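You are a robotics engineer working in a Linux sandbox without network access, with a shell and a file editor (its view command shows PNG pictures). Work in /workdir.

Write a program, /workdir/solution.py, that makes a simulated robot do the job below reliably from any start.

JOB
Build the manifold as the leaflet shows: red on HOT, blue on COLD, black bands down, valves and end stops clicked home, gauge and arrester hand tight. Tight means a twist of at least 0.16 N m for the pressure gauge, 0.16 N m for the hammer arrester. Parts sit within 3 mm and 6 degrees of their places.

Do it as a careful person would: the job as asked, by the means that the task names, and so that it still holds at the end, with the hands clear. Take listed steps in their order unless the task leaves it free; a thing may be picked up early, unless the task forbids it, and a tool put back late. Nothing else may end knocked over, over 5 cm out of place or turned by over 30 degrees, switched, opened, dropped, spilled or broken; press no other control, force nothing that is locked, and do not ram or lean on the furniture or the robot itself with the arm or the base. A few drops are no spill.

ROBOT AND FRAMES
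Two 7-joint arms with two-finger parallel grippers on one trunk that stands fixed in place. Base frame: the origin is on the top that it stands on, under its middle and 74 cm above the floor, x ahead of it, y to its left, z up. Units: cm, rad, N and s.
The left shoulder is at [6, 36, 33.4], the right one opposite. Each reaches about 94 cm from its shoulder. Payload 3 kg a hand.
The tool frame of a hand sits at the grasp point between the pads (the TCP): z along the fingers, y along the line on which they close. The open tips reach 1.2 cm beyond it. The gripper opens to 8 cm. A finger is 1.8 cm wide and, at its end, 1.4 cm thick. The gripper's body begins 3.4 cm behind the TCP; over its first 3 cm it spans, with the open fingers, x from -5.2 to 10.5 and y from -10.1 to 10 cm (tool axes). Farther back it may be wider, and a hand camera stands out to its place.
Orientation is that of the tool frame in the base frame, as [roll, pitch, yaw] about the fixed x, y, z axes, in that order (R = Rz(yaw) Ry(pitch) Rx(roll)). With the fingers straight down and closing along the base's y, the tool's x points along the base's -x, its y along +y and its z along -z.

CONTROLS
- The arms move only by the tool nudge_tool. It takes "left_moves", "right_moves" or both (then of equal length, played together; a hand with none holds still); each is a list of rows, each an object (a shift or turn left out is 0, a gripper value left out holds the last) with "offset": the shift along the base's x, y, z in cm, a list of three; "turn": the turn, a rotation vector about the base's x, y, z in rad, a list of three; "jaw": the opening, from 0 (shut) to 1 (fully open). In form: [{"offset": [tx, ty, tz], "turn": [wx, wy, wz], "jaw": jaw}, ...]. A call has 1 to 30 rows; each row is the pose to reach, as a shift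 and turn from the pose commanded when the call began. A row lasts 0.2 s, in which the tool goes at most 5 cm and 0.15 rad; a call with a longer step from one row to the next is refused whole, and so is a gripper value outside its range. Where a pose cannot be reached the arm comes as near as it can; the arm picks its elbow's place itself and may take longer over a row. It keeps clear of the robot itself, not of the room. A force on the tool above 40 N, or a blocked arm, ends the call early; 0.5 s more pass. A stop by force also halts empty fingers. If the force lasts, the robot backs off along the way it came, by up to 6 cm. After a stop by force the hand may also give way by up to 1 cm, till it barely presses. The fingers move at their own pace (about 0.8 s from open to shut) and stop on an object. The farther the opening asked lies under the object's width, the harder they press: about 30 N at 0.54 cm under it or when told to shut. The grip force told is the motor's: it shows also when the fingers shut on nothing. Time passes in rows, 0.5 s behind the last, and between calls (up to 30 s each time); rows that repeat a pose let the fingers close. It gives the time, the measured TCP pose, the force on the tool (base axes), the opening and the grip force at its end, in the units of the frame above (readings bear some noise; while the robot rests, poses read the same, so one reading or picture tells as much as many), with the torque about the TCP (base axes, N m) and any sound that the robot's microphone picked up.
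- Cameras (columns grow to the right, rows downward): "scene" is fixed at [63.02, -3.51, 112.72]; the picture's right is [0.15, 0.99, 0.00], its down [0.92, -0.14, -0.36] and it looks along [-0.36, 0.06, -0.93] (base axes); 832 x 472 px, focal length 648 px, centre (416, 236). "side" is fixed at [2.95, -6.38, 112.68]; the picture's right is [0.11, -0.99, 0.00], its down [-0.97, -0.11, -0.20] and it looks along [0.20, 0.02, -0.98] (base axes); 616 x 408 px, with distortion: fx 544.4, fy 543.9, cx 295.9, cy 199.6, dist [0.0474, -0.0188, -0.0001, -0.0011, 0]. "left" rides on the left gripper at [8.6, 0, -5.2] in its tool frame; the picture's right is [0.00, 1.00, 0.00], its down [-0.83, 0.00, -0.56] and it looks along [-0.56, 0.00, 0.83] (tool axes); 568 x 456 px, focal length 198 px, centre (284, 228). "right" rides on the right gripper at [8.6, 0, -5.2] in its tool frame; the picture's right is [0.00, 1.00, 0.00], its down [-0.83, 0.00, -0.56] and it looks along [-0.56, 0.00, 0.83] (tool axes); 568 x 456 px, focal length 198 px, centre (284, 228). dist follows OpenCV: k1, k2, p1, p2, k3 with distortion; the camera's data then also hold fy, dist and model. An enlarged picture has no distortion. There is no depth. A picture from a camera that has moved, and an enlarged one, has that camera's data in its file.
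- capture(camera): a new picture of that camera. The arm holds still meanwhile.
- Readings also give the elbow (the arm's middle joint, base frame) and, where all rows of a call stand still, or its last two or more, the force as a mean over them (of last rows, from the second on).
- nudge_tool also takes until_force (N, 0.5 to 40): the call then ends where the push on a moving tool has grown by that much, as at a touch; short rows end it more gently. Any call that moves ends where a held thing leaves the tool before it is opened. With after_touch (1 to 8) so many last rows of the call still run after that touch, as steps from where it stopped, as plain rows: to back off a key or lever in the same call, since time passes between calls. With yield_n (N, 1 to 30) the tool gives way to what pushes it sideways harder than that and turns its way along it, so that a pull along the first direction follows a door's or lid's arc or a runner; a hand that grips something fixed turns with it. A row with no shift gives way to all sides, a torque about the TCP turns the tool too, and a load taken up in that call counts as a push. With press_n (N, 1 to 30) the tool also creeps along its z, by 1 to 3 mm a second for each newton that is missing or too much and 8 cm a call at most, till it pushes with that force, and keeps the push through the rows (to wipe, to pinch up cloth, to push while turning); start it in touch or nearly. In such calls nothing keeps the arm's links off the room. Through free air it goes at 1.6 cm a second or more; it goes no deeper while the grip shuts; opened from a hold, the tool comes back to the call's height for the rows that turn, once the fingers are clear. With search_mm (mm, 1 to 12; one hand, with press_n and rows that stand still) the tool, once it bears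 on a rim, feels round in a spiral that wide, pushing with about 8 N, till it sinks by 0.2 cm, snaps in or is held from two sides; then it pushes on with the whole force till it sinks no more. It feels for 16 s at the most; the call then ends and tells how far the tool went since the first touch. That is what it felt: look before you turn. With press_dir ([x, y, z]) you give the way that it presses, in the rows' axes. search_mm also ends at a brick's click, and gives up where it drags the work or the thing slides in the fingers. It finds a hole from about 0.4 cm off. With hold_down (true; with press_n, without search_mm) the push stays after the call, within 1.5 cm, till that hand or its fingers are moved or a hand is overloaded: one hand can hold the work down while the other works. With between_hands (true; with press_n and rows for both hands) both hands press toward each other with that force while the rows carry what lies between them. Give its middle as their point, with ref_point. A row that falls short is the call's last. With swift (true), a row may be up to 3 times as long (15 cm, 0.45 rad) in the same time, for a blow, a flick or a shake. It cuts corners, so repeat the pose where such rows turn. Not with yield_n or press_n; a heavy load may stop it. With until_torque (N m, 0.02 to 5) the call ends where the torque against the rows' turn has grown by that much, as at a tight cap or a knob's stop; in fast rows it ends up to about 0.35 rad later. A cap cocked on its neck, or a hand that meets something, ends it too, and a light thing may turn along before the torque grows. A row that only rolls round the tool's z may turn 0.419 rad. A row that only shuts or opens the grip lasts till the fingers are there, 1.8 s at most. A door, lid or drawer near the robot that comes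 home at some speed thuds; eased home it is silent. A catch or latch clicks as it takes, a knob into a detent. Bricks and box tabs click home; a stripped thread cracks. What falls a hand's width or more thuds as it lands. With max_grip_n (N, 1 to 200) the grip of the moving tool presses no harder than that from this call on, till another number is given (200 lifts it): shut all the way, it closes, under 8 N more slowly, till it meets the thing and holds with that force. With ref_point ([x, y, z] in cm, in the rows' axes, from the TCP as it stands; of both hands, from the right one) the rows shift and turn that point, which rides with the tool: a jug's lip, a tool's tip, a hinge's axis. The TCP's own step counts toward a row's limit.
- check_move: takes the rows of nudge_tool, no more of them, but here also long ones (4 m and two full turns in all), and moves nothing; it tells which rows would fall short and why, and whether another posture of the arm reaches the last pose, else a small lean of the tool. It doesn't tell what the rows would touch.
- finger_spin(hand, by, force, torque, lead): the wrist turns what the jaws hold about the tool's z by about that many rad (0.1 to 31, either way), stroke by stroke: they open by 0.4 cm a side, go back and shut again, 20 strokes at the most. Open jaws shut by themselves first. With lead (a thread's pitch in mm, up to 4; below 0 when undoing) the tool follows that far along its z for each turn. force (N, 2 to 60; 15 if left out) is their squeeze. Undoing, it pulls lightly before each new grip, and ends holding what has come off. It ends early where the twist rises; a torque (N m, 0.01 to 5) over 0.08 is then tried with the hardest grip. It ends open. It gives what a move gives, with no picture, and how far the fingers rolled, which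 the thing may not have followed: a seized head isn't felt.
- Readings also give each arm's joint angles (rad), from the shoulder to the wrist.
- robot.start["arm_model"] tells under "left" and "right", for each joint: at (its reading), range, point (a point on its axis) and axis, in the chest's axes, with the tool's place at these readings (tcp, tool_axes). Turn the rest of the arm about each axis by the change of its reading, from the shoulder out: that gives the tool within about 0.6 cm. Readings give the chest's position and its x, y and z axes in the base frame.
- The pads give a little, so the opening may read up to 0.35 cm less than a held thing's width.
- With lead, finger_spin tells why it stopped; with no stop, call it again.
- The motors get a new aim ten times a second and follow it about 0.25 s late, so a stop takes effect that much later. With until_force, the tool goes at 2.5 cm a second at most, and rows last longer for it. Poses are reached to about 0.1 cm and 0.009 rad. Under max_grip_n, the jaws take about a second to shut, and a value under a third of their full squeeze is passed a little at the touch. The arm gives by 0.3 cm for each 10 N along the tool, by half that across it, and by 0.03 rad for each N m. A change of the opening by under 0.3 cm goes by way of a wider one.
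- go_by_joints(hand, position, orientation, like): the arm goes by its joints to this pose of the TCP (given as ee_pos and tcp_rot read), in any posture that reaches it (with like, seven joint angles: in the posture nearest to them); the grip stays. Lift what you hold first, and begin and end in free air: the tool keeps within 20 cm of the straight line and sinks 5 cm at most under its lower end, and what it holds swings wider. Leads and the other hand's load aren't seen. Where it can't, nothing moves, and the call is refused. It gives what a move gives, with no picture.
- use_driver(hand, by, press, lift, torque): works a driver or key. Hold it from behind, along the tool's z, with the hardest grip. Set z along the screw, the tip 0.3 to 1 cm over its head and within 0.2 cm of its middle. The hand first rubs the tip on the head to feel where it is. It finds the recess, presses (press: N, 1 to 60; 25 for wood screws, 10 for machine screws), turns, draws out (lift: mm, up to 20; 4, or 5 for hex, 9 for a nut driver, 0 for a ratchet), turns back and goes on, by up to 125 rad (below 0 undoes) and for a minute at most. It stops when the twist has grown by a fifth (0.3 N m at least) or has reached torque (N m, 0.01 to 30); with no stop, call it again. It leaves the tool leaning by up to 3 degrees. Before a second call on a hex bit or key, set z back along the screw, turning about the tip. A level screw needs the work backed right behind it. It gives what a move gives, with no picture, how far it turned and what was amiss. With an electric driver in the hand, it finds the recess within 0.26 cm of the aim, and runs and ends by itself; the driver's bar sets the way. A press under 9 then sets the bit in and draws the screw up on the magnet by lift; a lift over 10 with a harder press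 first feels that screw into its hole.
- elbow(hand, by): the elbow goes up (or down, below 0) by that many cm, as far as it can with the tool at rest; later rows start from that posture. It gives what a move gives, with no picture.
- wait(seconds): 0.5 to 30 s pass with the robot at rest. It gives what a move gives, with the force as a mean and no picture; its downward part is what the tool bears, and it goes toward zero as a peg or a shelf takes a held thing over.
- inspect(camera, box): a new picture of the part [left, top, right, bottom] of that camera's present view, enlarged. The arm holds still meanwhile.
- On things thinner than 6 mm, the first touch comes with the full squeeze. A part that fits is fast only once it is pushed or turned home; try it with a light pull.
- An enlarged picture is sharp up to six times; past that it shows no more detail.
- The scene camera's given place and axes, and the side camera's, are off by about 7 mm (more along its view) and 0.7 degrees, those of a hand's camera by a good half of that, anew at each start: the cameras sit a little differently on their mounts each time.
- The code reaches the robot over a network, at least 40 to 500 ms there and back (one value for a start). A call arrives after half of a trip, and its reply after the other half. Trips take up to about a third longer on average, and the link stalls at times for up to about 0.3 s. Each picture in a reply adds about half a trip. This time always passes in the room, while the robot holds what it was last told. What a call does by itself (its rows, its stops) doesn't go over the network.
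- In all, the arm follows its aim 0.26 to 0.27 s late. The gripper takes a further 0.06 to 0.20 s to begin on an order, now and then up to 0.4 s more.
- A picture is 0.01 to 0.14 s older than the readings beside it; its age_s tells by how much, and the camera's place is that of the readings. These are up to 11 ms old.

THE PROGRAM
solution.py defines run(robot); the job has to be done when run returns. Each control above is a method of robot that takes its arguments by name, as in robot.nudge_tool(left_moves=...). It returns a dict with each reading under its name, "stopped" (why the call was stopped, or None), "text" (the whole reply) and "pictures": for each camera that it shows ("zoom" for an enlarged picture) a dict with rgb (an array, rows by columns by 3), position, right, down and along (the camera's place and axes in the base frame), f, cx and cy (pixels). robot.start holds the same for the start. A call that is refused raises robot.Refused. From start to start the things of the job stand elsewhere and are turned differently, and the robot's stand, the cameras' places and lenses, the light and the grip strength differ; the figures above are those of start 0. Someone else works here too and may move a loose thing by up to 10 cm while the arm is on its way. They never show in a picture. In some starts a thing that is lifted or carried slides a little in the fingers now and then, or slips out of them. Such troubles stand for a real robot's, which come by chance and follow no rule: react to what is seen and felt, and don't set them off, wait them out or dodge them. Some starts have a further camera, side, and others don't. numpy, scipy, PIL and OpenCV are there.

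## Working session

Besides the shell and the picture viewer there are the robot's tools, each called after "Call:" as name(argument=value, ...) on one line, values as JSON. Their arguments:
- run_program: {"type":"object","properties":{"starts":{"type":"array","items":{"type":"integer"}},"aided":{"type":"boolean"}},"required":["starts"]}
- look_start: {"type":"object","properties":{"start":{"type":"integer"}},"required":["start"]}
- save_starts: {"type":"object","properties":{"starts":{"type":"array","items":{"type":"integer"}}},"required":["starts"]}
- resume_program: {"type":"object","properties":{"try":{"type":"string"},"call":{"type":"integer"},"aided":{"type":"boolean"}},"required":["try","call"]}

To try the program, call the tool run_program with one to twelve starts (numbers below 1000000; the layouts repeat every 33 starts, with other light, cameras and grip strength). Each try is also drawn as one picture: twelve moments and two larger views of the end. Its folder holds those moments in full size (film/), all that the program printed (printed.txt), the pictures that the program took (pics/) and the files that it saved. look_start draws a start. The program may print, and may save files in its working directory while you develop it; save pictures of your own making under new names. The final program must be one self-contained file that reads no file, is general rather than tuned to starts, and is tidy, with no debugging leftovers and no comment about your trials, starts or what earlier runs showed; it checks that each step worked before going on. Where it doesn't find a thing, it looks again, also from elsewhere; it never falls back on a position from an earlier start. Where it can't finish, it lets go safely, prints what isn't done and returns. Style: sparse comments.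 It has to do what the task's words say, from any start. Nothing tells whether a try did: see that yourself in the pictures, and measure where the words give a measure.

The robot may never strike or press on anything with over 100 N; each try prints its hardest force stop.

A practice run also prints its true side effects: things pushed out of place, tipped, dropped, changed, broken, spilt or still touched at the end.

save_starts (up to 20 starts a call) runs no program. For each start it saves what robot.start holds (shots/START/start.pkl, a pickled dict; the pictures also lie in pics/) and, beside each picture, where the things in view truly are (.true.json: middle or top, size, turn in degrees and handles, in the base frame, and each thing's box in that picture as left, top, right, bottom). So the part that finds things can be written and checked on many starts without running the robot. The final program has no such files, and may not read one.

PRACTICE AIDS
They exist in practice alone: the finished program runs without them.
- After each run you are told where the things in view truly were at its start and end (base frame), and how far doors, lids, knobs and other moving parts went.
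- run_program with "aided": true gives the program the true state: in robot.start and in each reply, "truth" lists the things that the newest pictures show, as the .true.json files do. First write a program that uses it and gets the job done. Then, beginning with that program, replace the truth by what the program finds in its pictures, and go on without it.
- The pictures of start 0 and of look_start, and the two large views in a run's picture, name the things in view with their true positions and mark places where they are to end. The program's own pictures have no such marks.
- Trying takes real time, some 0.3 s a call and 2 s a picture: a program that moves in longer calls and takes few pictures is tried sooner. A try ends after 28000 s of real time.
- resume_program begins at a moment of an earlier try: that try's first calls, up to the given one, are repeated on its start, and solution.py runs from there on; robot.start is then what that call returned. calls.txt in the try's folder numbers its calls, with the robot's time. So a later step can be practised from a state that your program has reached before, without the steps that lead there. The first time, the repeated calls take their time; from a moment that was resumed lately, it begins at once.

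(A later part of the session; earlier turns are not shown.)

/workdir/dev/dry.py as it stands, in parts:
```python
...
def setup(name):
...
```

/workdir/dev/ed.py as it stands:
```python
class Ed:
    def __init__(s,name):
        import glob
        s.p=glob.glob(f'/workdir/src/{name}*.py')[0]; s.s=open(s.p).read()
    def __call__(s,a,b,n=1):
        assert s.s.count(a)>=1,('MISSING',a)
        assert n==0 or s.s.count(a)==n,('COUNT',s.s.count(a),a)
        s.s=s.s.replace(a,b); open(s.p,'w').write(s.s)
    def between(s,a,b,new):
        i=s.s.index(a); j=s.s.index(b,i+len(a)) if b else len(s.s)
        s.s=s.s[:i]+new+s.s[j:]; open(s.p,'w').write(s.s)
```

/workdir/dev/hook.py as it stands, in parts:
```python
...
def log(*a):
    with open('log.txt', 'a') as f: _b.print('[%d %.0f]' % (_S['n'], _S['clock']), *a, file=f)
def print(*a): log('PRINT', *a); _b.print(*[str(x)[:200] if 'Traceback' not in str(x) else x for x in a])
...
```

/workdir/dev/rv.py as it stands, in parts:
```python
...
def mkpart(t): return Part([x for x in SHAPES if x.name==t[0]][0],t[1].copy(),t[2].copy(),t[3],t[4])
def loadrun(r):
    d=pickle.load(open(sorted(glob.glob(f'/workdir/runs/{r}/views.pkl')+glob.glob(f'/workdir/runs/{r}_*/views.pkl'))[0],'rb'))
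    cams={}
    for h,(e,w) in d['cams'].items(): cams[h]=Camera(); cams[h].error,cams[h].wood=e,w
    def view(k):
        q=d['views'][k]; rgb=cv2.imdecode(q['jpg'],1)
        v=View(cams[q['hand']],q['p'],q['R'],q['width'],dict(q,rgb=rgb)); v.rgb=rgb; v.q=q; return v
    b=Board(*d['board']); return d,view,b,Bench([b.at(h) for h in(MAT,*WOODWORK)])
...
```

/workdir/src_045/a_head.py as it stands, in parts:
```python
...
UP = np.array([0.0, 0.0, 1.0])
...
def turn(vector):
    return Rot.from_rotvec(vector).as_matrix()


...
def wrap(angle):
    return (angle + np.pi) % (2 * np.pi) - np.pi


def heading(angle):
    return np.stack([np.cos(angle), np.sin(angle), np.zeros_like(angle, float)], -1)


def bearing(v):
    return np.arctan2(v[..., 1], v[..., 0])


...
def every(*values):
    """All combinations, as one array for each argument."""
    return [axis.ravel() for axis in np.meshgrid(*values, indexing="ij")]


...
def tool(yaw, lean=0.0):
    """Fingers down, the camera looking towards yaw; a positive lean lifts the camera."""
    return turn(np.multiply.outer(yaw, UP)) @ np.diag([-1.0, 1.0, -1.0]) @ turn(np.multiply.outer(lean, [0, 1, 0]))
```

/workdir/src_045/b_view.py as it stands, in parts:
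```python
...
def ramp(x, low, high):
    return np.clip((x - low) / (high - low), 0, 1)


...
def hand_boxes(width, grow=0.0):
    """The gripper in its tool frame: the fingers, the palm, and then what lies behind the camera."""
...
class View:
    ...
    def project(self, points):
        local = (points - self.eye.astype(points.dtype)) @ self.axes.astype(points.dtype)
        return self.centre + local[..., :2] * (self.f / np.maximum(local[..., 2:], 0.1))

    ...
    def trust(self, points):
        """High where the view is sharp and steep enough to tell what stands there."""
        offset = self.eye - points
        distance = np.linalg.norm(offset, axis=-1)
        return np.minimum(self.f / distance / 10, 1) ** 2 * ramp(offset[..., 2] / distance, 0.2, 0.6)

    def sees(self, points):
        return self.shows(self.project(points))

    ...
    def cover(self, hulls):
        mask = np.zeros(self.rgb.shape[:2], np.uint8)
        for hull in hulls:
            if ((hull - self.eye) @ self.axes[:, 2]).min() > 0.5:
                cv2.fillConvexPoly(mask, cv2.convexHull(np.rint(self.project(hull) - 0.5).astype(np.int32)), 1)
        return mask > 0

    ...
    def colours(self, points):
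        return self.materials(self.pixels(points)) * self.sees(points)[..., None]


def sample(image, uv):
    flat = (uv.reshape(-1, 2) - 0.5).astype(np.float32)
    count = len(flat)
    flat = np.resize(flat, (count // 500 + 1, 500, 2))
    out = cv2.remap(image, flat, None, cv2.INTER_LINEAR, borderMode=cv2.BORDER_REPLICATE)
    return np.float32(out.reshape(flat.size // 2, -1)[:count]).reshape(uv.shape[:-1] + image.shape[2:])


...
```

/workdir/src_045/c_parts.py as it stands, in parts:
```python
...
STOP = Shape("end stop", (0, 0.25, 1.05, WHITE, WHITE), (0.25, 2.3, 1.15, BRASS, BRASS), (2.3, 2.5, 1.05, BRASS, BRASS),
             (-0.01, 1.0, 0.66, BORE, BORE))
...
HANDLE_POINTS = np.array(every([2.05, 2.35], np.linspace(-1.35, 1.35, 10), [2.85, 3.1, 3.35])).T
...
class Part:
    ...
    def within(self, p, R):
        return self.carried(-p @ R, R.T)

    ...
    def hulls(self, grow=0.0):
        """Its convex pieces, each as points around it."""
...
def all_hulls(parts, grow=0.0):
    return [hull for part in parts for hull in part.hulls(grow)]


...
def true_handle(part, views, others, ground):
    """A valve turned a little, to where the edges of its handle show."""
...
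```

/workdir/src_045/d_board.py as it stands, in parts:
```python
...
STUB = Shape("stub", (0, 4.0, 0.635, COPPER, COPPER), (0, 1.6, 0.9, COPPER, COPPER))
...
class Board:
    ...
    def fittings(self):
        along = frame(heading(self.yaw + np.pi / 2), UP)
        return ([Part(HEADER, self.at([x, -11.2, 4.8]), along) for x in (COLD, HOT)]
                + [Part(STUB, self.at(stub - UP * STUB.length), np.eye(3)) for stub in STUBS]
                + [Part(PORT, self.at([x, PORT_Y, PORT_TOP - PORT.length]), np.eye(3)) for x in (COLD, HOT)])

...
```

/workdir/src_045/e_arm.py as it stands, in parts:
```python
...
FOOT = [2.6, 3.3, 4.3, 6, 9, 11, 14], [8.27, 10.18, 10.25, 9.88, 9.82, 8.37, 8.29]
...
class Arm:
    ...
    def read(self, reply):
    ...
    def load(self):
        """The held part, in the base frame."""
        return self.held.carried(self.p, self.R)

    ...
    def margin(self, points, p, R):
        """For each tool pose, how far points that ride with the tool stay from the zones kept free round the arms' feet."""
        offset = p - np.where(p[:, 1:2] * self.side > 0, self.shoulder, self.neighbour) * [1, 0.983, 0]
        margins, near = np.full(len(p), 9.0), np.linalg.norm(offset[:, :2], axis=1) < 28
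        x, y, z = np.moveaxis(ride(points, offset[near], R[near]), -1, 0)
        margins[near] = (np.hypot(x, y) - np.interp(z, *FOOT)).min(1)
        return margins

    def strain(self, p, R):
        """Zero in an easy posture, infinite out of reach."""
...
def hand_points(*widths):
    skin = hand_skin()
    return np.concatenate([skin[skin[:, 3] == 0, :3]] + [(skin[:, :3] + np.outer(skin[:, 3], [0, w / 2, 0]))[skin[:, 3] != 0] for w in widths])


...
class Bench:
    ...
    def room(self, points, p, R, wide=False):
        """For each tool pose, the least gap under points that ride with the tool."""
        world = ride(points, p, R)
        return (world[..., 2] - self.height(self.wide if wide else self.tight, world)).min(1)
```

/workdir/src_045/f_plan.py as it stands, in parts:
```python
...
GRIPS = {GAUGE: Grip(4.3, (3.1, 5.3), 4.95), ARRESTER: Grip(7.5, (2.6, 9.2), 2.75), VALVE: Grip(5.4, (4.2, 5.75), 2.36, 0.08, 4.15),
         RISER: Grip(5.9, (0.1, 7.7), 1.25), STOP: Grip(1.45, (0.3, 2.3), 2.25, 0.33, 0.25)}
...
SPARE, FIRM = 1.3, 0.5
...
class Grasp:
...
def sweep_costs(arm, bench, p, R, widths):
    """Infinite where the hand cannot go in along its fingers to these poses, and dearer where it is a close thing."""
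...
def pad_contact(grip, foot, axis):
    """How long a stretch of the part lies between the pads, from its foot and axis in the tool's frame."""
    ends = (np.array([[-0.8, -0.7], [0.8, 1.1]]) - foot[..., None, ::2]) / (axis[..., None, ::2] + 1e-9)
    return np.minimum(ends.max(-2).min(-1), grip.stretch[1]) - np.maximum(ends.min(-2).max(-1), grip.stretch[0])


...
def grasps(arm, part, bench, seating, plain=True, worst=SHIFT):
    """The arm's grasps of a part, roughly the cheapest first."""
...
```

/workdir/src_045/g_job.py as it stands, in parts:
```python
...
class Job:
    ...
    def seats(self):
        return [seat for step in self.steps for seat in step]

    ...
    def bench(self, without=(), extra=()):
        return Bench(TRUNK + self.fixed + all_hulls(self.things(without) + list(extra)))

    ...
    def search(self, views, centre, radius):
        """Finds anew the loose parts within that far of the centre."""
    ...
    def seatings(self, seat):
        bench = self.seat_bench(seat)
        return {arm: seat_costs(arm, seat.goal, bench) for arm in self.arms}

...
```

```bash
cd /workdir && grep -n "cannot follow" runs/045_start23/log.txt | sed -E 's/.*cannot follow right [^ ]+ (y[^ ]+ l[^ ]+).*row ([0-9]+): the arm would ([a-z ]+).*short by ([0-9.]+) cm.*/\1 row\2 \3 \4/' | uniq -c; sed -n '/^\[158 /,/^\[230 /p' runs/045_start23/log.txt | cut -c1-200 | head -20; grep "cannot follow" runs/045_start21/log.txt | cut -c1-220;  grep -A8 "GRASP right end(17" runs/045_start21/log.txt | cut -c1-170; grep -A14 "GRASP right end(17" runs/045_start0/log.txt | cut -c1-170
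```

```text
      2 y0.39 l0.92 row4 meet the robot 1.6
      1 y0.39 l0.92 row4 meet the robot 1.4
      3 y-0.48 l0.88 row4 meet the robot 1.7
      2 y0.39 l0.88 row4 meet the robot 1.7
      1 y0.39 l0.88 row4 meet the robot 1.6
      1 y0.52 l0.84 row4 meet the robot 0.7
      1 y0.52 l0.84 row4 meet the robot 0.9
      1 y0.52 l0.84 row4 meet the robot 0.8
      2 y-0.48 l0.92 row4 meet the robot 1.7
      1 y-0.48 l0.92 row4 meet the robot 1.6
      1 y-0.36 l0.92 row4 meet the robot 1.2
      2 y-0.36 l0.92 row4 meet the robot 1.1
      2 y0.27 l0.92 row4 meet the robot 1.1
      1 y0.27 l0.92 row4 meet the robot 1.0
      1 y0.52 l0.80 row4 meet the robot 1.5
      2 y0.52 l0.80 row4 meet the robot 1.3
      2 y0.39 l0.84 row4 meet the robot 0.7
      1 y0.39 l0.84 row4 meet the robot 0.6
      3 y0.52 l0.80 row4 meet the robot 0.9
      3 y-0.11 l0.96 row4 meet the robot 0.4
      2 y0.02 l0.96 row4 meet the robot 0.4
[158 193]   cannot follow right 28.42,-35.65,27.00 y0.02 l0.96 roll -0.79 ["row 4 (row 4: the arm would meet the robot's body; short by 0.4 cm and 0.0 rad; another posture of the arm rea"] -0.36,-0.46
[161 197] GRASP left gau(51.91,24.99,0.90 m0.85) y-0.96 l0.00 cost 0.4 open 6.2
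[171 212]   held gau(0.02,-0.00,4.35 ax 0.01,-0.00,-1.00 m0.95) w 4.84
[179 220]   hold v26 True d -0.08,-0.01,0.05 0.03,0.34,0.00 m0.95 y-1.43 l0.01
[187 232]   touch 32.76,7.88,8.04 F 0.06,-0.40,-0.63
[193 241]   caught True 32.74,7.82,7.59 F -3.78,-2.30,3.03 2.47,-2.06,-6.99
[193 241]   insert gauge on COLD True 0.03,0.01,0.49
[202 475]   stopped: the twist at the wrist rose to the torque asked for
[216 494]   tight True 32.70,7.87,11.46 0.06,0.13,0.16,0.15,0.14,0.08,0.12,0.13,0.20,0.24,0.25,-0.01
[220 500] GRASP left arr(53.16,34.83,0.90 m0.79) y-0.79 l0.00 cost 0.1 open 4.0
[230 516]   held arr(-0.08,0.00,7.58 ax 0.01,0.00,-1.00 m0.81) w 2.73
[121 175]   cannot follow right 24.24,-37.20,27.00 y0.27 l0.92 roll -0.50 ["row 4 (row 4: the arm would meet the robot's body; short by 0.4 cm and 0.0 rad; another posture of the arm rea"] 0.13,-0.49,-0.38,2.24,-0.18,1.3
[122 175]   cannot follow right 28.23,-37.47,27.00 y0.27 l0.92 roll -0.47 ["row 4 (row 4: the arm would meet the robot's body; short by 0.4 cm and 0.0 rad; another posture of the arm rea"] 0.13,-0.49,-0.38,2.24,-0.18,1.3
[123 175]   cannot follow right 33.22,-37.80,27.00 y0.27 l0.92 roll -0.44 ["row 4 (row 4: the arm would meet the robot's body; short by 0.4 cm and 0.0 rad; another posture of the arm rea"] 0.13,-0.49,-0.38,2.24,-0.18,1.3
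[1028 1802] GRASP right end(17.10,-37.13,0.00 m0.79) y-0.10 l0.96 cost 20.1 open 3.5
[1038 1817]   held end(-2.14,0.00,2.19 ax 0.81,-0.00,-0.58 m0.98) w 2.18
[1039 1819]   insert end stop 3 on COLD None -12.08,-24.05,-14.83
[1039 1819] set_down
[1046 1826]   hold v111 True d -0.05,-0.01,0.03 -0.01,-0.04,-0.01 m1.00 y-0.26 l0.95
[1052 1835]   touch 29.52,-30.89,0.88 F -1.47,-0.14,0.23
[1055 1839]   put end(29.46,-30.97,0.90 m0.98) y-0.27 l0.95
[1056 1839] GRASP right end(29.46,-30.97,0.90 m0.98) y0.70 l0.45 cost 1.8 open 3.5
[1068 1856]   held end(-0.78,0.00,1.56 ax 0.44,0.00,-0.90 m0.98) w 2.23
[1175 2328] GRASP right end(17.29,-36.74,0.90 m0.74) y-0.06 l0.96 cost 12.7 open 3.5
[1186 2349]   held end(-1.39,-0.00,1.65 ax 0.82,0.00,-0.57 m0.99) w 2.22
[1194 2360]   hold v141 True d -0.03,-0.01,0.02 -0.01,0.08,-0.01 m1.00 y-0.71 l0.96
[1206 2382]   insert end stop 3 on COLD True -0.05,-0.07,-0.07
[1219 2411]   joints right -0.12,-0.80,0.94,2.42,0.64,1.31,0.81 28.38,-1.44,35.13 y-0.35 l-0.01 roll -2.14
[1225 2418] inspect v144 end stop 1 on HOT True d 0.07,-0.06,0.22 r 0.11,-0.17,0.00 m0.72
[1225 2418] inspect v144 end stop 2 on HOT True d -0.03,-0.04,0.31 r 0.48,-0.17,-0.00 m0.73
[1225 2418] inspect v144 end stop 3 on HOT True d 0.05,-0.01,0.10 r 1.02,-0.83,0.00 m0.82 | T 0.03,0.04,0.00 y134 t0
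[1225 2418] inspect v144 end stop 1 on COLD True d 0.04,0.09,0.05 r 1.23,-0.82,-0.01 m0.87 | T 0.03,0.04,0.10 y-66 t0
[1225 2418] inspect v144 end stop 2 on COLD True d 0.07,-0.01,-0.07 r 0.91,-1.73,0.01 m0.80 | T 0.03,-0.06,0.00 y143 t0
[1225 2418] inspect v144 end stop 3 on COLD True d 0.01,0.00,-0.00 r -0.40,-0.62,-0.00 m0.79 | T 0.03,-0.06,0.00 y90 t0
[1228 2425] PRINT The manifold is built.
[1228 2425] end
```

```bash
cd /workdir && python3 - <<'E'
import pickle,glob,re,collections
o=[x for f in glob.glob('runs/042_*/probe.pkl') for x in pickle.load(open(f,'rb'))]
print(len(o)); c=collections.Counter(re.sub(r'[0-9.]+','#',x[-1]) for x in o)
for k,v in c.most_common(6): print(v,k[:330])
E
ls dev | tr '\n' ' '; grep -l "probe.pkl" dev/*.py; sed -n 1,30p dev/t_probe.py; grep -n "check_move" runs/045_start23/calls.txt | sed -n '18,19p' | cut -c1-900
```

```text
1560
1555 row # (row #: the arm would meet the robot's body; short by # cm and # rad; no clear posture reaches the last pose from here)
4 row # (row #: joint # at its end (# is at the shoulder); short by # cm and # rad; no clear posture reaches the last pose from here)
1 row # (row #: the arm would meet the robot's body; short by # cm and # rad; no clear posture reaches the last pose from here; it does with the tool turned by [#, #, #] rad about the base axes)
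base.py cal0.pkl cal1.pkl cal11.pkl cal12.pkl cal14.pkl cal18.pkl cal19.pkl cal21.pkl cal22.pkl cal23.pkl cal3.pkl cal4.pkl cal6.pkl cal8.pkl collect1.py dry.py ed.py geo1.py geo2.py geo3.py geo4.py geo5.py geo6.py hook.py kin.py lib.py only_survey.py parts0.pkl parts1.pkl parts11.pkl parts12.pkl parts14.pkl parts18.pkl parts19.pkl parts21.pkl parts22.pkl parts23.pkl parts3.pkl parts4.pkl parts6.pkl parts8.pkl probe.pkl rv.py stubs.pkl t18.py t_23.py t_28.py t_board.py t_cal.py t_cls.py t_cover.py t_det.py t_dim.py t_dress.py t_dress2.py t_dress3.py t_dress4.py t_h2.py t_h3.py t_hand.py t_hold.py t_hold2.py t_hold3.py t_lie.py t_like.py t_list.py t_mv.py t_ortho.py t_plan.py t_port.py t_probe.py t_probe2.py t_probe3.py t_ref.py t_sc.py t_survey.py t_tr.py t_tr2.py t_yaw.py x_probe.py x_touch.py x_valve.py dev/t_probe.py
dev/t_probe2.py
dev/t_probe3.py
dev/x_probe.py
exec(open('/workdir/dev/rv.py').read())
import re
rows=[]
for f in glob.glob('/workdir/runs/042_*/probe.pkl'):
    for w,az,psi,t,lat,h,a,b,R,txt in pickle.load(open(f,'rb')):
        m=re.search(r'row (\d): (.*?); short by ([\d.]+) cm',txt)
        if m and m[1]=='3' and 'body' in m[2]: rows.append((w,az,psi,t,lat,h,b+unit(a-b)*float(m[3]),R,float(m[3])))
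arm=Arm(FakeRobot,'right'); print(arm.shoulder,len(rows))
out=[]
for w,az,psi,t,lat,h,p,R,s in rows:
    pts=hand_points(w); W=pts@R.T+p-arm.shoulder*[1,1,0]; r=np.hypot(W[:,0],W[:,1]); m=r-np.interp(W[:,2],*FOOT); k=m.argmin()
    out.append((w,az,psi,t,lat,h,m[k],*pts[k],r[k],W[k,2],s))
out=np.array(out); pickle.dump((rows,out),open('/workdir/dev/probe.pkl','wb'))
np.set_printoptions(precision=2,suppress=True,linewidth=170)
for lo in np.arange(-4,4)*.2:
    s=[]
    for t0 in (.7,.8,.9,1.):
        k=(out[:,2]>=lo)&(out[:,2]<lo+.2)&(out[:,3]>=t0)&(out[:,3]<t0+.1); s.append('%5.2f %5.2f %5.2f |'%tuple(np.percentile(out[k,6],[5,50,95])))
    print('%.1f'%lo,*s)
print(out[np.argsort(-out[:,6])[:200:12]])
print(sorted(set(np.round(out[:,-1],1)))[:40])
72:72 101.2 s check_move
76:76 106.1 s check_move
```

```bash
cd /workdir && cat > dev/t_23b.py <<'E'
exec(open('/workdir/dev/dry.py').read())
j=setup('045_start23'); seat=j.seats[-1]; a=j.arms[1]
p=min((p for p in j.loose if p.shape is STOP),key=lambda p:np.hypot(p.p[0]-6,p.p[1]+36)); print(p.p)
gs=list(islice(grasps(a,p,j.bench([p]),j.seatings(seat)[a],False),400))
for g in gs[:int(sys.argv[1])]:
    back=np.arange(0,2.5,.3); P=g.p-back[:,None]*g.R[:,2]; pts=hand_points(g.opening); h=p.within(g.p,g.R)
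    W=pts@g.R.T+g.p-[6,-35.38,0]; k=(np.hypot(W[:,0],W[:,1])-np.interp(W[:,2],*FOOT)).argmin()
    print('%.1f'%g.cost,yl(g.R),g.p.round(1),'y%.1f c%.2f'%(h.p[1],pad_contact(GRIPS[STOP],h.p,h.R[:,2])),a.margin(pts,P,np.tile(g.R,(len(P),1,1))).round(2),pts[k].round(1),W[k,2].round(1))
E
timeout 250 python3 dev/t_23b.py 16
```

```text
[ 16.771 -35.826   0.   ]
20.1 (0.39, 0.92) [ 18.  -37.5   2.7] y2.0 c0.77 [-0.26 -0.46 -0.31 -0.4  -0.36 -0.13  0.09  0.31  0.54] [ 0.9  5.2 -0.1] 3.5
20.1 (-0.48, 0.88) [ 18.3 -33.8   2.4] y-2.5 c1.14 [-0.24 -0.12  0.1  -0.16  0.05 -0.11  0.    0.22  0.43] [10.8 -1.6 -3.4] 12.9
20.2 (0.39, 0.88) [ 18.1 -38.    2.4] y2.5 c1.14 [-0.28 -0.1   0.08 -0.13  0.08 -0.08  0.04  0.25  0.47] [10.8  1.6 -3.4] 12.9
20.3 (0.52, 0.84) [ 18.4 -37.2   2. ] y2.0 c1.10 [-0.32 -0.17 -0.01  0.15  0.31  0.13  0.33  0.08  0.28] [ 1.   6.4 -0.8] 3.4
20.6 (-0.48, 0.92) [ 18.1 -34.3   2.7] y-2.0 c0.77 [-0.29 -0.49 -0.34 -0.43 -0.39 -0.17  0.05  0.28  0.5 ] [ 0.9 -5.2 -0.1] 3.5
20.8 (-0.36, 0.92) [ 18.1 -33.7   2.7] y-2.5 c0.77 [-0.2  -0.09  0.06 -0.03  0.01  0.24  0.46  0.69  0.91] [10.8 -1.6 -3.4] 13.3
21.0 (0.39, 0.92) [ 18.2 -37.9   2.7] y2.5 c0.77 [-0.22 -0.41 -0.27 -0.36 -0.32 -0.09  0.13  0.35  0.58] [ 0.9  5.4 -0.1] 3.5
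21.1 (0.27, 0.92) [ 17.9 -38.1   2.7] y2.5 c0.77 [-0.22 -0.06  0.09  0.    0.04  0.27  0.5   0.72  0.95] [10.8  1.6 -3.4] 13.3
21.6 (-0.48, 0.92) [ 18.4 -33.8   2.7] y-2.5 c0.77 [-0.25 -0.45 -0.3  -0.39 -0.35 -0.13  0.1   0.32  0.54] [ 0.9 -5.4 -0.1] 3.5
21.7 (0.39, 0.84) [ 18.4 -37.9   2. ] y2.5 c1.10 [-0.37 -0.2  -0.03  0.15  0.33  0.51  0.69  0.53  0.74] [10.8  1.6 -3.4] 12.3
21.8 (-0.36, 0.92) [ 17.9 -33.6   2.5] y-2.5 c0.98 [-0.37 -0.16 -0.13  0.1  -0.08  0.05  0.27  0.5   0.73] [10.8 -1.6 -3.4] 13.2
22.1 (0.27, 0.92) [ 17.7 -38.2   2.5] y2.5 c0.98 [-0.4  -0.19 -0.09  0.13 -0.04  0.08  0.31  0.53  0.76] [10.8  1.6 -3.4] 13.2
22.6 (0.52, 0.8) [ 18.6 -37.6   2.1] y2.5 c1.07 [-0.35 -0.15  0.05  0.17  0.24  0.13  0.32  0.09  0.28] [ 1.   6.6 -0.8] 3.4
24.4 (-0.11, 0.96) [ 17.4 -35.9   3. ] y-0.0 c0.36 [-0.35 -0.1   0.15  0.39  0.64  0.88  1.13  1.37  1.62] [10.8 -0.5 -3.4] 13.8
24.5 (0.02, 0.96) [ 17.4 -35.8   3. ] y-0.0 c0.36 [-0.35 -0.1   0.15  0.4   0.64  0.89  1.13  1.38  1.63] [10.8  0.5 -3.4] 13.8
24.7 (-0.48, 0.88) [ 18.9 -34.1   2.3] y-2.5 c0.36 [0.29 0.47 0.66 0.7  0.75 0.76 0.7  0.92 1.13] [10.8 -1.6 -3.4] 12.8
```

```bash
cd /workdir && cat > dev/t_23c.py <<'E'
exec(open('/workdir/dev/dry.py').read())
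j=setup('045_start23'); a=j.arms[1]
part=min((p for p in j.loose if p.shape is STOP),key=lambda p:np.hypot(p.p[0]-6,p.p[1]+36)); b=j.bench([part]); res=[]
for y in (-2.5,-2,-1.5,-1,0,1,1.5,2,2.5):
    op=min(2.25+1.3+2*abs(y),8); pts=hand_points(op); cor=np.concatenate(hand_boxes(op))
    yaw,lean,h,ahead=every(np.arange(-8,9)*.08,np.arange(.7,1.05,.03),np.arange(1.6,3.2,.15),np.arange(0,1.5,.15))
    R=tool(yaw,lean); p=part.p+UP*h[:,None]+heading(yaw)*ahead[:,None]-y*R[:,:,1]
    k=np.flatnonzero((a.margin(cor,p,R)>.05)&(b.room(cor,p,R)>.12)); 
    foot=np.einsum('ni,nij->nj',part.p-p,R); c=pad_contact(GRIPS[STOP],foot,R[:,2])
    k=k[c[k]>.3]
    if not len(k): continue
    k=k[(b.room(pts,p[k],R[k])>.12)]
    m0=a.margin(pts,p[k],R[k]); m=np.min([a.margin(pts,p[k]-s*R[k,:,2],R[k]) for s in np.arange(0,2.5,.25)],0)
    for name,mm in (('end',m0),('path',m)):
        ok=mm>.1
        if ok.any():
            i=np.flatnonzero(ok)[np.argmax((c[k]-.3*ahead[k])[ok])]; n=k[i]; print(y,name,'yaw %.2f lean %.2f h %.2f ahead %.2f c %.2f m %.2f'%(yaw[n],lean[n],h[n],ahead[n],c[n],mm[i]))
E
timeout 550 python3 dev/t_23c.py
```

```text
-2.5 end yaw -0.48 lean 0.88 h 2.35 ahead 0.90 c 0.59 m 0.11
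-2.5 path yaw -0.48 lean 0.88 h 2.35 ahead 0.90 c 0.59 m 0.11
-2 end yaw 0.00 lean 1.00 h 3.10 ahead 0.60 c 0.30 m 0.11
-2 path yaw 0.00 lean 1.00 h 3.10 ahead 0.60 c 0.30 m 0.11
-1.5 end yaw 0.00 lean 1.00 h 3.10 ahead 0.60 c 0.30 m 0.12
-1.5 path yaw 0.00 lean 1.00 h 3.10 ahead 0.60 c 0.30 m 0.12
-1 end yaw 0.00 lean 1.00 h 3.10 ahead 0.60 c 0.30 m 0.11
-1 path yaw 0.00 lean 1.00 h 3.10 ahead 0.60 c 0.30 m 0.11
1 end yaw -0.08 lean 1.00 h 3.10 ahead 0.60 c 0.30 m 0.11
1 path yaw -0.08 lean 1.00 h 3.10 ahead 0.60 c 0.30 m 0.11
1.5 end yaw -0.08 lean 1.00 h 3.10 ahead 0.60 c 0.30 m 0.12
1.5 path yaw -0.08 lean 1.00 h 3.10 ahead 0.60 c 0.30 m 0.12
2 end yaw -0.08 lean 1.00 h 3.10 ahead 0.60 c 0.30 m 0.11
2 path yaw -0.08 lean 1.00 h 3.10 ahead 0.60 c 0.30 m 0.11
2.5 end yaw 0.40 lean 0.88 h 2.35 ahead 0.90 c 0.59 m 0.11
2.5 path yaw 0.40 lean 0.88 h 2.35 ahead 0.90 c 0.59 m 0.11
```

```bash
cd /workdir && python3 - <<'E'
exec(open('/workdir/dev/ed.py').read())
e=Ed('f_')
e.between('    free = np.isfinite(cost)\n    margin = arm.margin','\n\ndef viewpoints','''    free = np.isfinite(cost)
    margin = np.min([arm.margin(points, p[free] - back * R[free, :, 2], R[free]) for back in np.arange(6) * 0.4], 0)
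    cost[free] += 1.5 * ramp(-bench.room(points, p[free], R[free], wide=True), -0.6, 1.0) + margin_costs(margin)
    return cost


def margin_costs(margin):
    return np.where(margin > -0.25, 8 * ramp(-margin, -0.2, 0.25), np.inf)
''')
e('np.arange(16, 27) / 25, np.arange(-4, 3) / 4, np.arange(-5, 6) / 2, np.arange(6) / 4, height)',
  'np.arange(17, 27) / 25, np.arange(-5, 4) / 6,\n                     [0, -1.2, 1.2, -2, 2, -2.5, 2.5], np.arange(9) / 6, height)')
e.between('    order = order[(bench.room(corners, p[order], R[order]) > 0.12) & (arm.margin','\n\ndef resting_places','''    order = order[bench.room(corners, p[order], R[order]) > 0.12]
    least = cost[order] + arm.strain(p[order], R[order]) + margin_costs(arm.margin(corners, p[order], R[order]))
    order, least, ready = order[np.argsort(least)][:np.isfinite(least).sum()], np.r_[np.sort(least), np.full(300, np.inf)], []
    for start in range(0, len(order), 300):
        batch = order[start:start + 300]
        for wide in np.unique(opening[batch]):
            some = batch[opening[batch] == wide]
            cost[some] += sweep_costs(arm, bench, p[some], R[some], np.arange(wide, grip.width - 0.1, -SPARE))
        ready = sorted([*ready, *batch[np.isfinite(cost[batch])]], key=lambda k: -cost[k])
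        while ready and cost[ready[-1]] < least[start + 300] + 1.5:
            k = ready.pop()
            yield Grasp(cost[k], arm, part, p[k], R[k], opening[k])
''')
E
time timeout 250 python3 dev/t_23b.py 6
cat > dev/t_hdl.py <<'E'
exec(open('/workdir/dev/rv.py').read())
import re
data=[]
for f in sorted(glob.glob('/workdir/runs/045_*/log.txt')+glob.glob('/workdir/runs/041_*/log.txt')):
    n=f.split('/')[-2]; d,view,b,ground=loadrun(n); by={}
    for l in open(f):
        m=re.search(r'inspect v(\d+) (valve.*?) (True|False) d (\S+) r (\S+) m(\S+)(?: \| T (\S+) y(\S+) t(\d+))?',l)
        if m: by.setdefault(int(m[1]),[]).append(m[8])
    placed={}
    for k,ts in by.items():
        parts=[mkpart(x[1]) for x in d['views'][k]['notes'] if x[0]=='seat']
        if len(parts)!=len(ts): continue
        for p in parts: placed[tuple(np.round((p.p[:2]-b.p[:2])/[4.8,7]))]=p
        th=[mkpart(x[1]) for q in d['views'] for x in q['notes'] if x[0]=='seat' and x[1][0] in('gauge','arrester')][-2:]
        for p,t in zip(parts,ts):
            if t: data.append((n,k,_pk(p) if 0 else (p.shape.name,p.p,p.R,p.colour,p.match),np.radians(int(t)-90),[(q.shape.name,q.p,q.R,q.colour,0) for q in [*placed.values(),*th] if q is not p]))
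pickle.dump(data,open('/workdir/dev/hdl.pkl','wb')); print(len(data))
E
timeout 250 python3 dev/t_hdl.py
```

```text
[ 16.771 -35.826   0.   ]
20.6 (-0.36, 0.92) [ 18.2 -33.7   2.6] y-2.5 c0.77 [-0.11  0.1   0.17  0.4   0.17  0.35  0.57  0.8   1.02] [10.8 -1.6 -3.4] 13.2
20.6 (0.39, 0.92) [ 18.1 -37.4   2.6] y2.0 c0.77 [-0.15  0.01 -0.2   0.03 -0.2  -0.02  0.2   0.42  0.65] [ 0.9  5.2 -0.1] 3.4
20.7 (-0.48, 0.88) [ 18.4 -33.9   2.4] y-2.5 c1.01 [-0.15  0.    0.2  -0.03  0.17  0.03  0.12  0.33  0.55] [10.8 -1.6 -3.4] 12.9
21.0 (0.39, 0.88) [ 18.2 -37.9   2.4] y2.5 c1.01 [-0.19 -0.01  0.17 -0.    0.2   0.06  0.15  0.37  0.58] [10.8  1.6 -3.4] 12.9
21.0 (0.27, 0.92) [ 18.  -38.1   2.6] y2.5 c0.77 [-0.14  0.07  0.2   0.43  0.21  0.38  0.61  0.83  1.06] [10.8  1.6 -3.4] 13.2
21.3 (0.39, 0.92) [ 18.3 -37.9   2.6] y2.5 c0.77 [-0.11  0.05 -0.16  0.07 -0.16  0.02  0.24  0.46  0.69] [ 0.9  5.4 -0.1] 3.4
206
real	0m3.418s
user	0m2.270s
sys	0m1.267s
```

```bash
cd /workdir && sed -i 's/8 \* ramp(-margin, -0.2, 0.25), np.inf)/10 * ramp(-margin, -0.15, 0.1), np.inf)/' src/f_plan.py && timeout 250 python3 dev/t_23b.py 6
cat > dev/t_hdl2.py <<'E'
exec(open('/workdir/dev/rv.py').read())
data=pickle.load(open('/workdir/dev/hdl.pkl','rb'))
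def scores(part,views,mask,others=()):
    rolls = part.R @ turn(np.outer(np.arange(0, 2 * np.pi, 0.01), UP)); points = part.p + HANDLE_POINTS @ rolls.transpose(0, 2, 1)
    num=den=0
    for v in views:
        w=v.trust(part.middle)*v.sees(points)*(1-sample(v.cover(mask).view(np.uint8),v.project(points)))
        num=num+w*v.colours(points)[...,part.colour]; den=den+w
    g=lambda x:ndi.gaussian_filter1d(x.mean(1),8,mode='wrap')
    return rolls,g(num),g(den)
def pick(part,rolls,s): return replace(part,R=rolls[s.argmax()])
def v_old(p,vs,o): r,n,d=scores(p,vs,[]); return pick(p,r,n)
def v_mask(p,vs,o): r,n,d=scores(p,vs,p.hulls(.15)[2:3]); return pick(p,r,n)
def v_norm(p,vs,o): r,n,d=scores(p,vs,p.hulls(.15)[2:3]); return pick(p,r,n/(d+.3))
def v_two(p,vs,o):
    r,n,d=scores(p,vs,p.hulls(.15)[2:3]); k=n.argmax(); r,n,d=scores(p,vs,[]); a=np.abs(wrap((np.arange(len(n))-k)*.01)); return pick(p,r,n*(a<.8))
V=[v_old,v_mask,v_norm,v_two]; errs=[]; last=None
for n,k,t,yaw,oth in data[int(sys.argv[1])::1] if 0 else data:
    if n!=last: d,view,b,ground=loadrun(n); last=n; cache_={}
    if k not in cache_: cache_={k:[view(j) for j in (k-2,k-1,k)]}
    vs=cache_[k]; p=mkpart(t); near=[q for q in [mkpart(x) for x in oth]+b.fittings() if np.linalg.norm((q.middle-p.middle)[:2])<20]
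    o=all_hulls([q for q in near if q.shape is not STUB],.1); row=[]
    for f in V:
        c=f(p,vs,o); row+=[np.degrees(wrap(bearing(x.R[:,0])-yaw)) for x in (c,true_handle(c,vs,o,ground))]
    errs.append(row)
E_=np.array(errs); pickle.dump(E_,open('/tmp/e.pkl','wb'))
for i,f in enumerate(V):
    for j in (0,1): e=E_[:,2*i+j]; print(f.__name__,j,'mean %.1f'%e.mean(),np.percentile(abs(e),[50,90,97,100]).round(1))
E
time timeout 550 python3 dev/t_hdl2.py 0
```

```text
[ 16.771 -35.826   0.   ]
23.6 (0.39, 0.92) [ 18.1 -37.4   2.6] y2.0 c0.77 [-0.15  0.01 -0.2   0.03 -0.2  -0.02  0.2   0.42  0.65] [ 0.9  5.2 -0.1] 3.4
23.7 (-0.48, 0.92) [ 18.2 -34.3   2.6] y-2.0 c0.77 [-0.18 -0.03 -0.23 -0.01 -0.23 -0.06  0.16  0.39  0.61] [ 0.9 -5.2 -0.1] 3.4
23.7 (0.39, 0.88) [ 18.7 -37.8   2.3] y2.5 c0.49 [0.16 0.35 0.54 0.58 0.67 0.65 0.62 0.84 1.05] [10.8  1.6 -3.4] 12.8
23.8 (0.52, 0.84) [ 18.5 -37.1   2. ] y2.0 c0.98 [-0.24 -0.09  0.07  0.23  0.39  0.24  0.44  0.2   0.4 ] [10.8  1.6 -3.4] 12.3
23.9 (-0.48, 0.88) [ 18.8 -34.1   2.3] y-2.5 c0.49 [0.2  0.38 0.56 0.55 0.63 0.62 0.59 0.8  1.02] [10.8 -1.6 -3.4] 12.8
24.1 (0.39, 0.88) [ 18.2 -37.9   2.4] y2.5 c1.01 [-0.19 -0.01  0.17 -0.    0.2   0.06  0.15  0.37  0.58] [10.8  1.6 -3.4] 12.9
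v_old 0 mean -0.1 [0.7 1.9 2.9 6.7]
v_old 1 mean 0.1 [0.6 1.5 2.6 5. ]
v_mask 0 mean 0.6 [ 1.8  8.5 21.1 39.5]
v_mask 1 mean 0.1 [ 0.7  3.4 20.6 39.5]
v_norm 0 mean -0.1 [ 1.   2.3  4.4 37.7]
v_norm 1 mean 0.0 [ 0.6  1.7  2.7 37.7]
v_two 0 mean -0.1 [0.7 1.9 2.9 6.7]
v_two 1 mean 0.1 [0.6 1.5 2.6 5. ]
real	1m13.809s
user	1m13.719s
sys	0m0.396s
```

```bash
cd /workdir; wc -l src/*.py; cat mk.sh
```

```text
   67 src/a_head.py
  128 src/b_view.py
  410 src/c_parts.py
  138 src/d_board.py
  287 src/e_arm.py
  201 src/f_plan.py
  619 src/g_job.py
 1850 total
#!/bin/sh
cd /workdir; cat src/[a-y]_*.py dev/hook.py "$@" > solution.py; python3 -c "import solution" 
```

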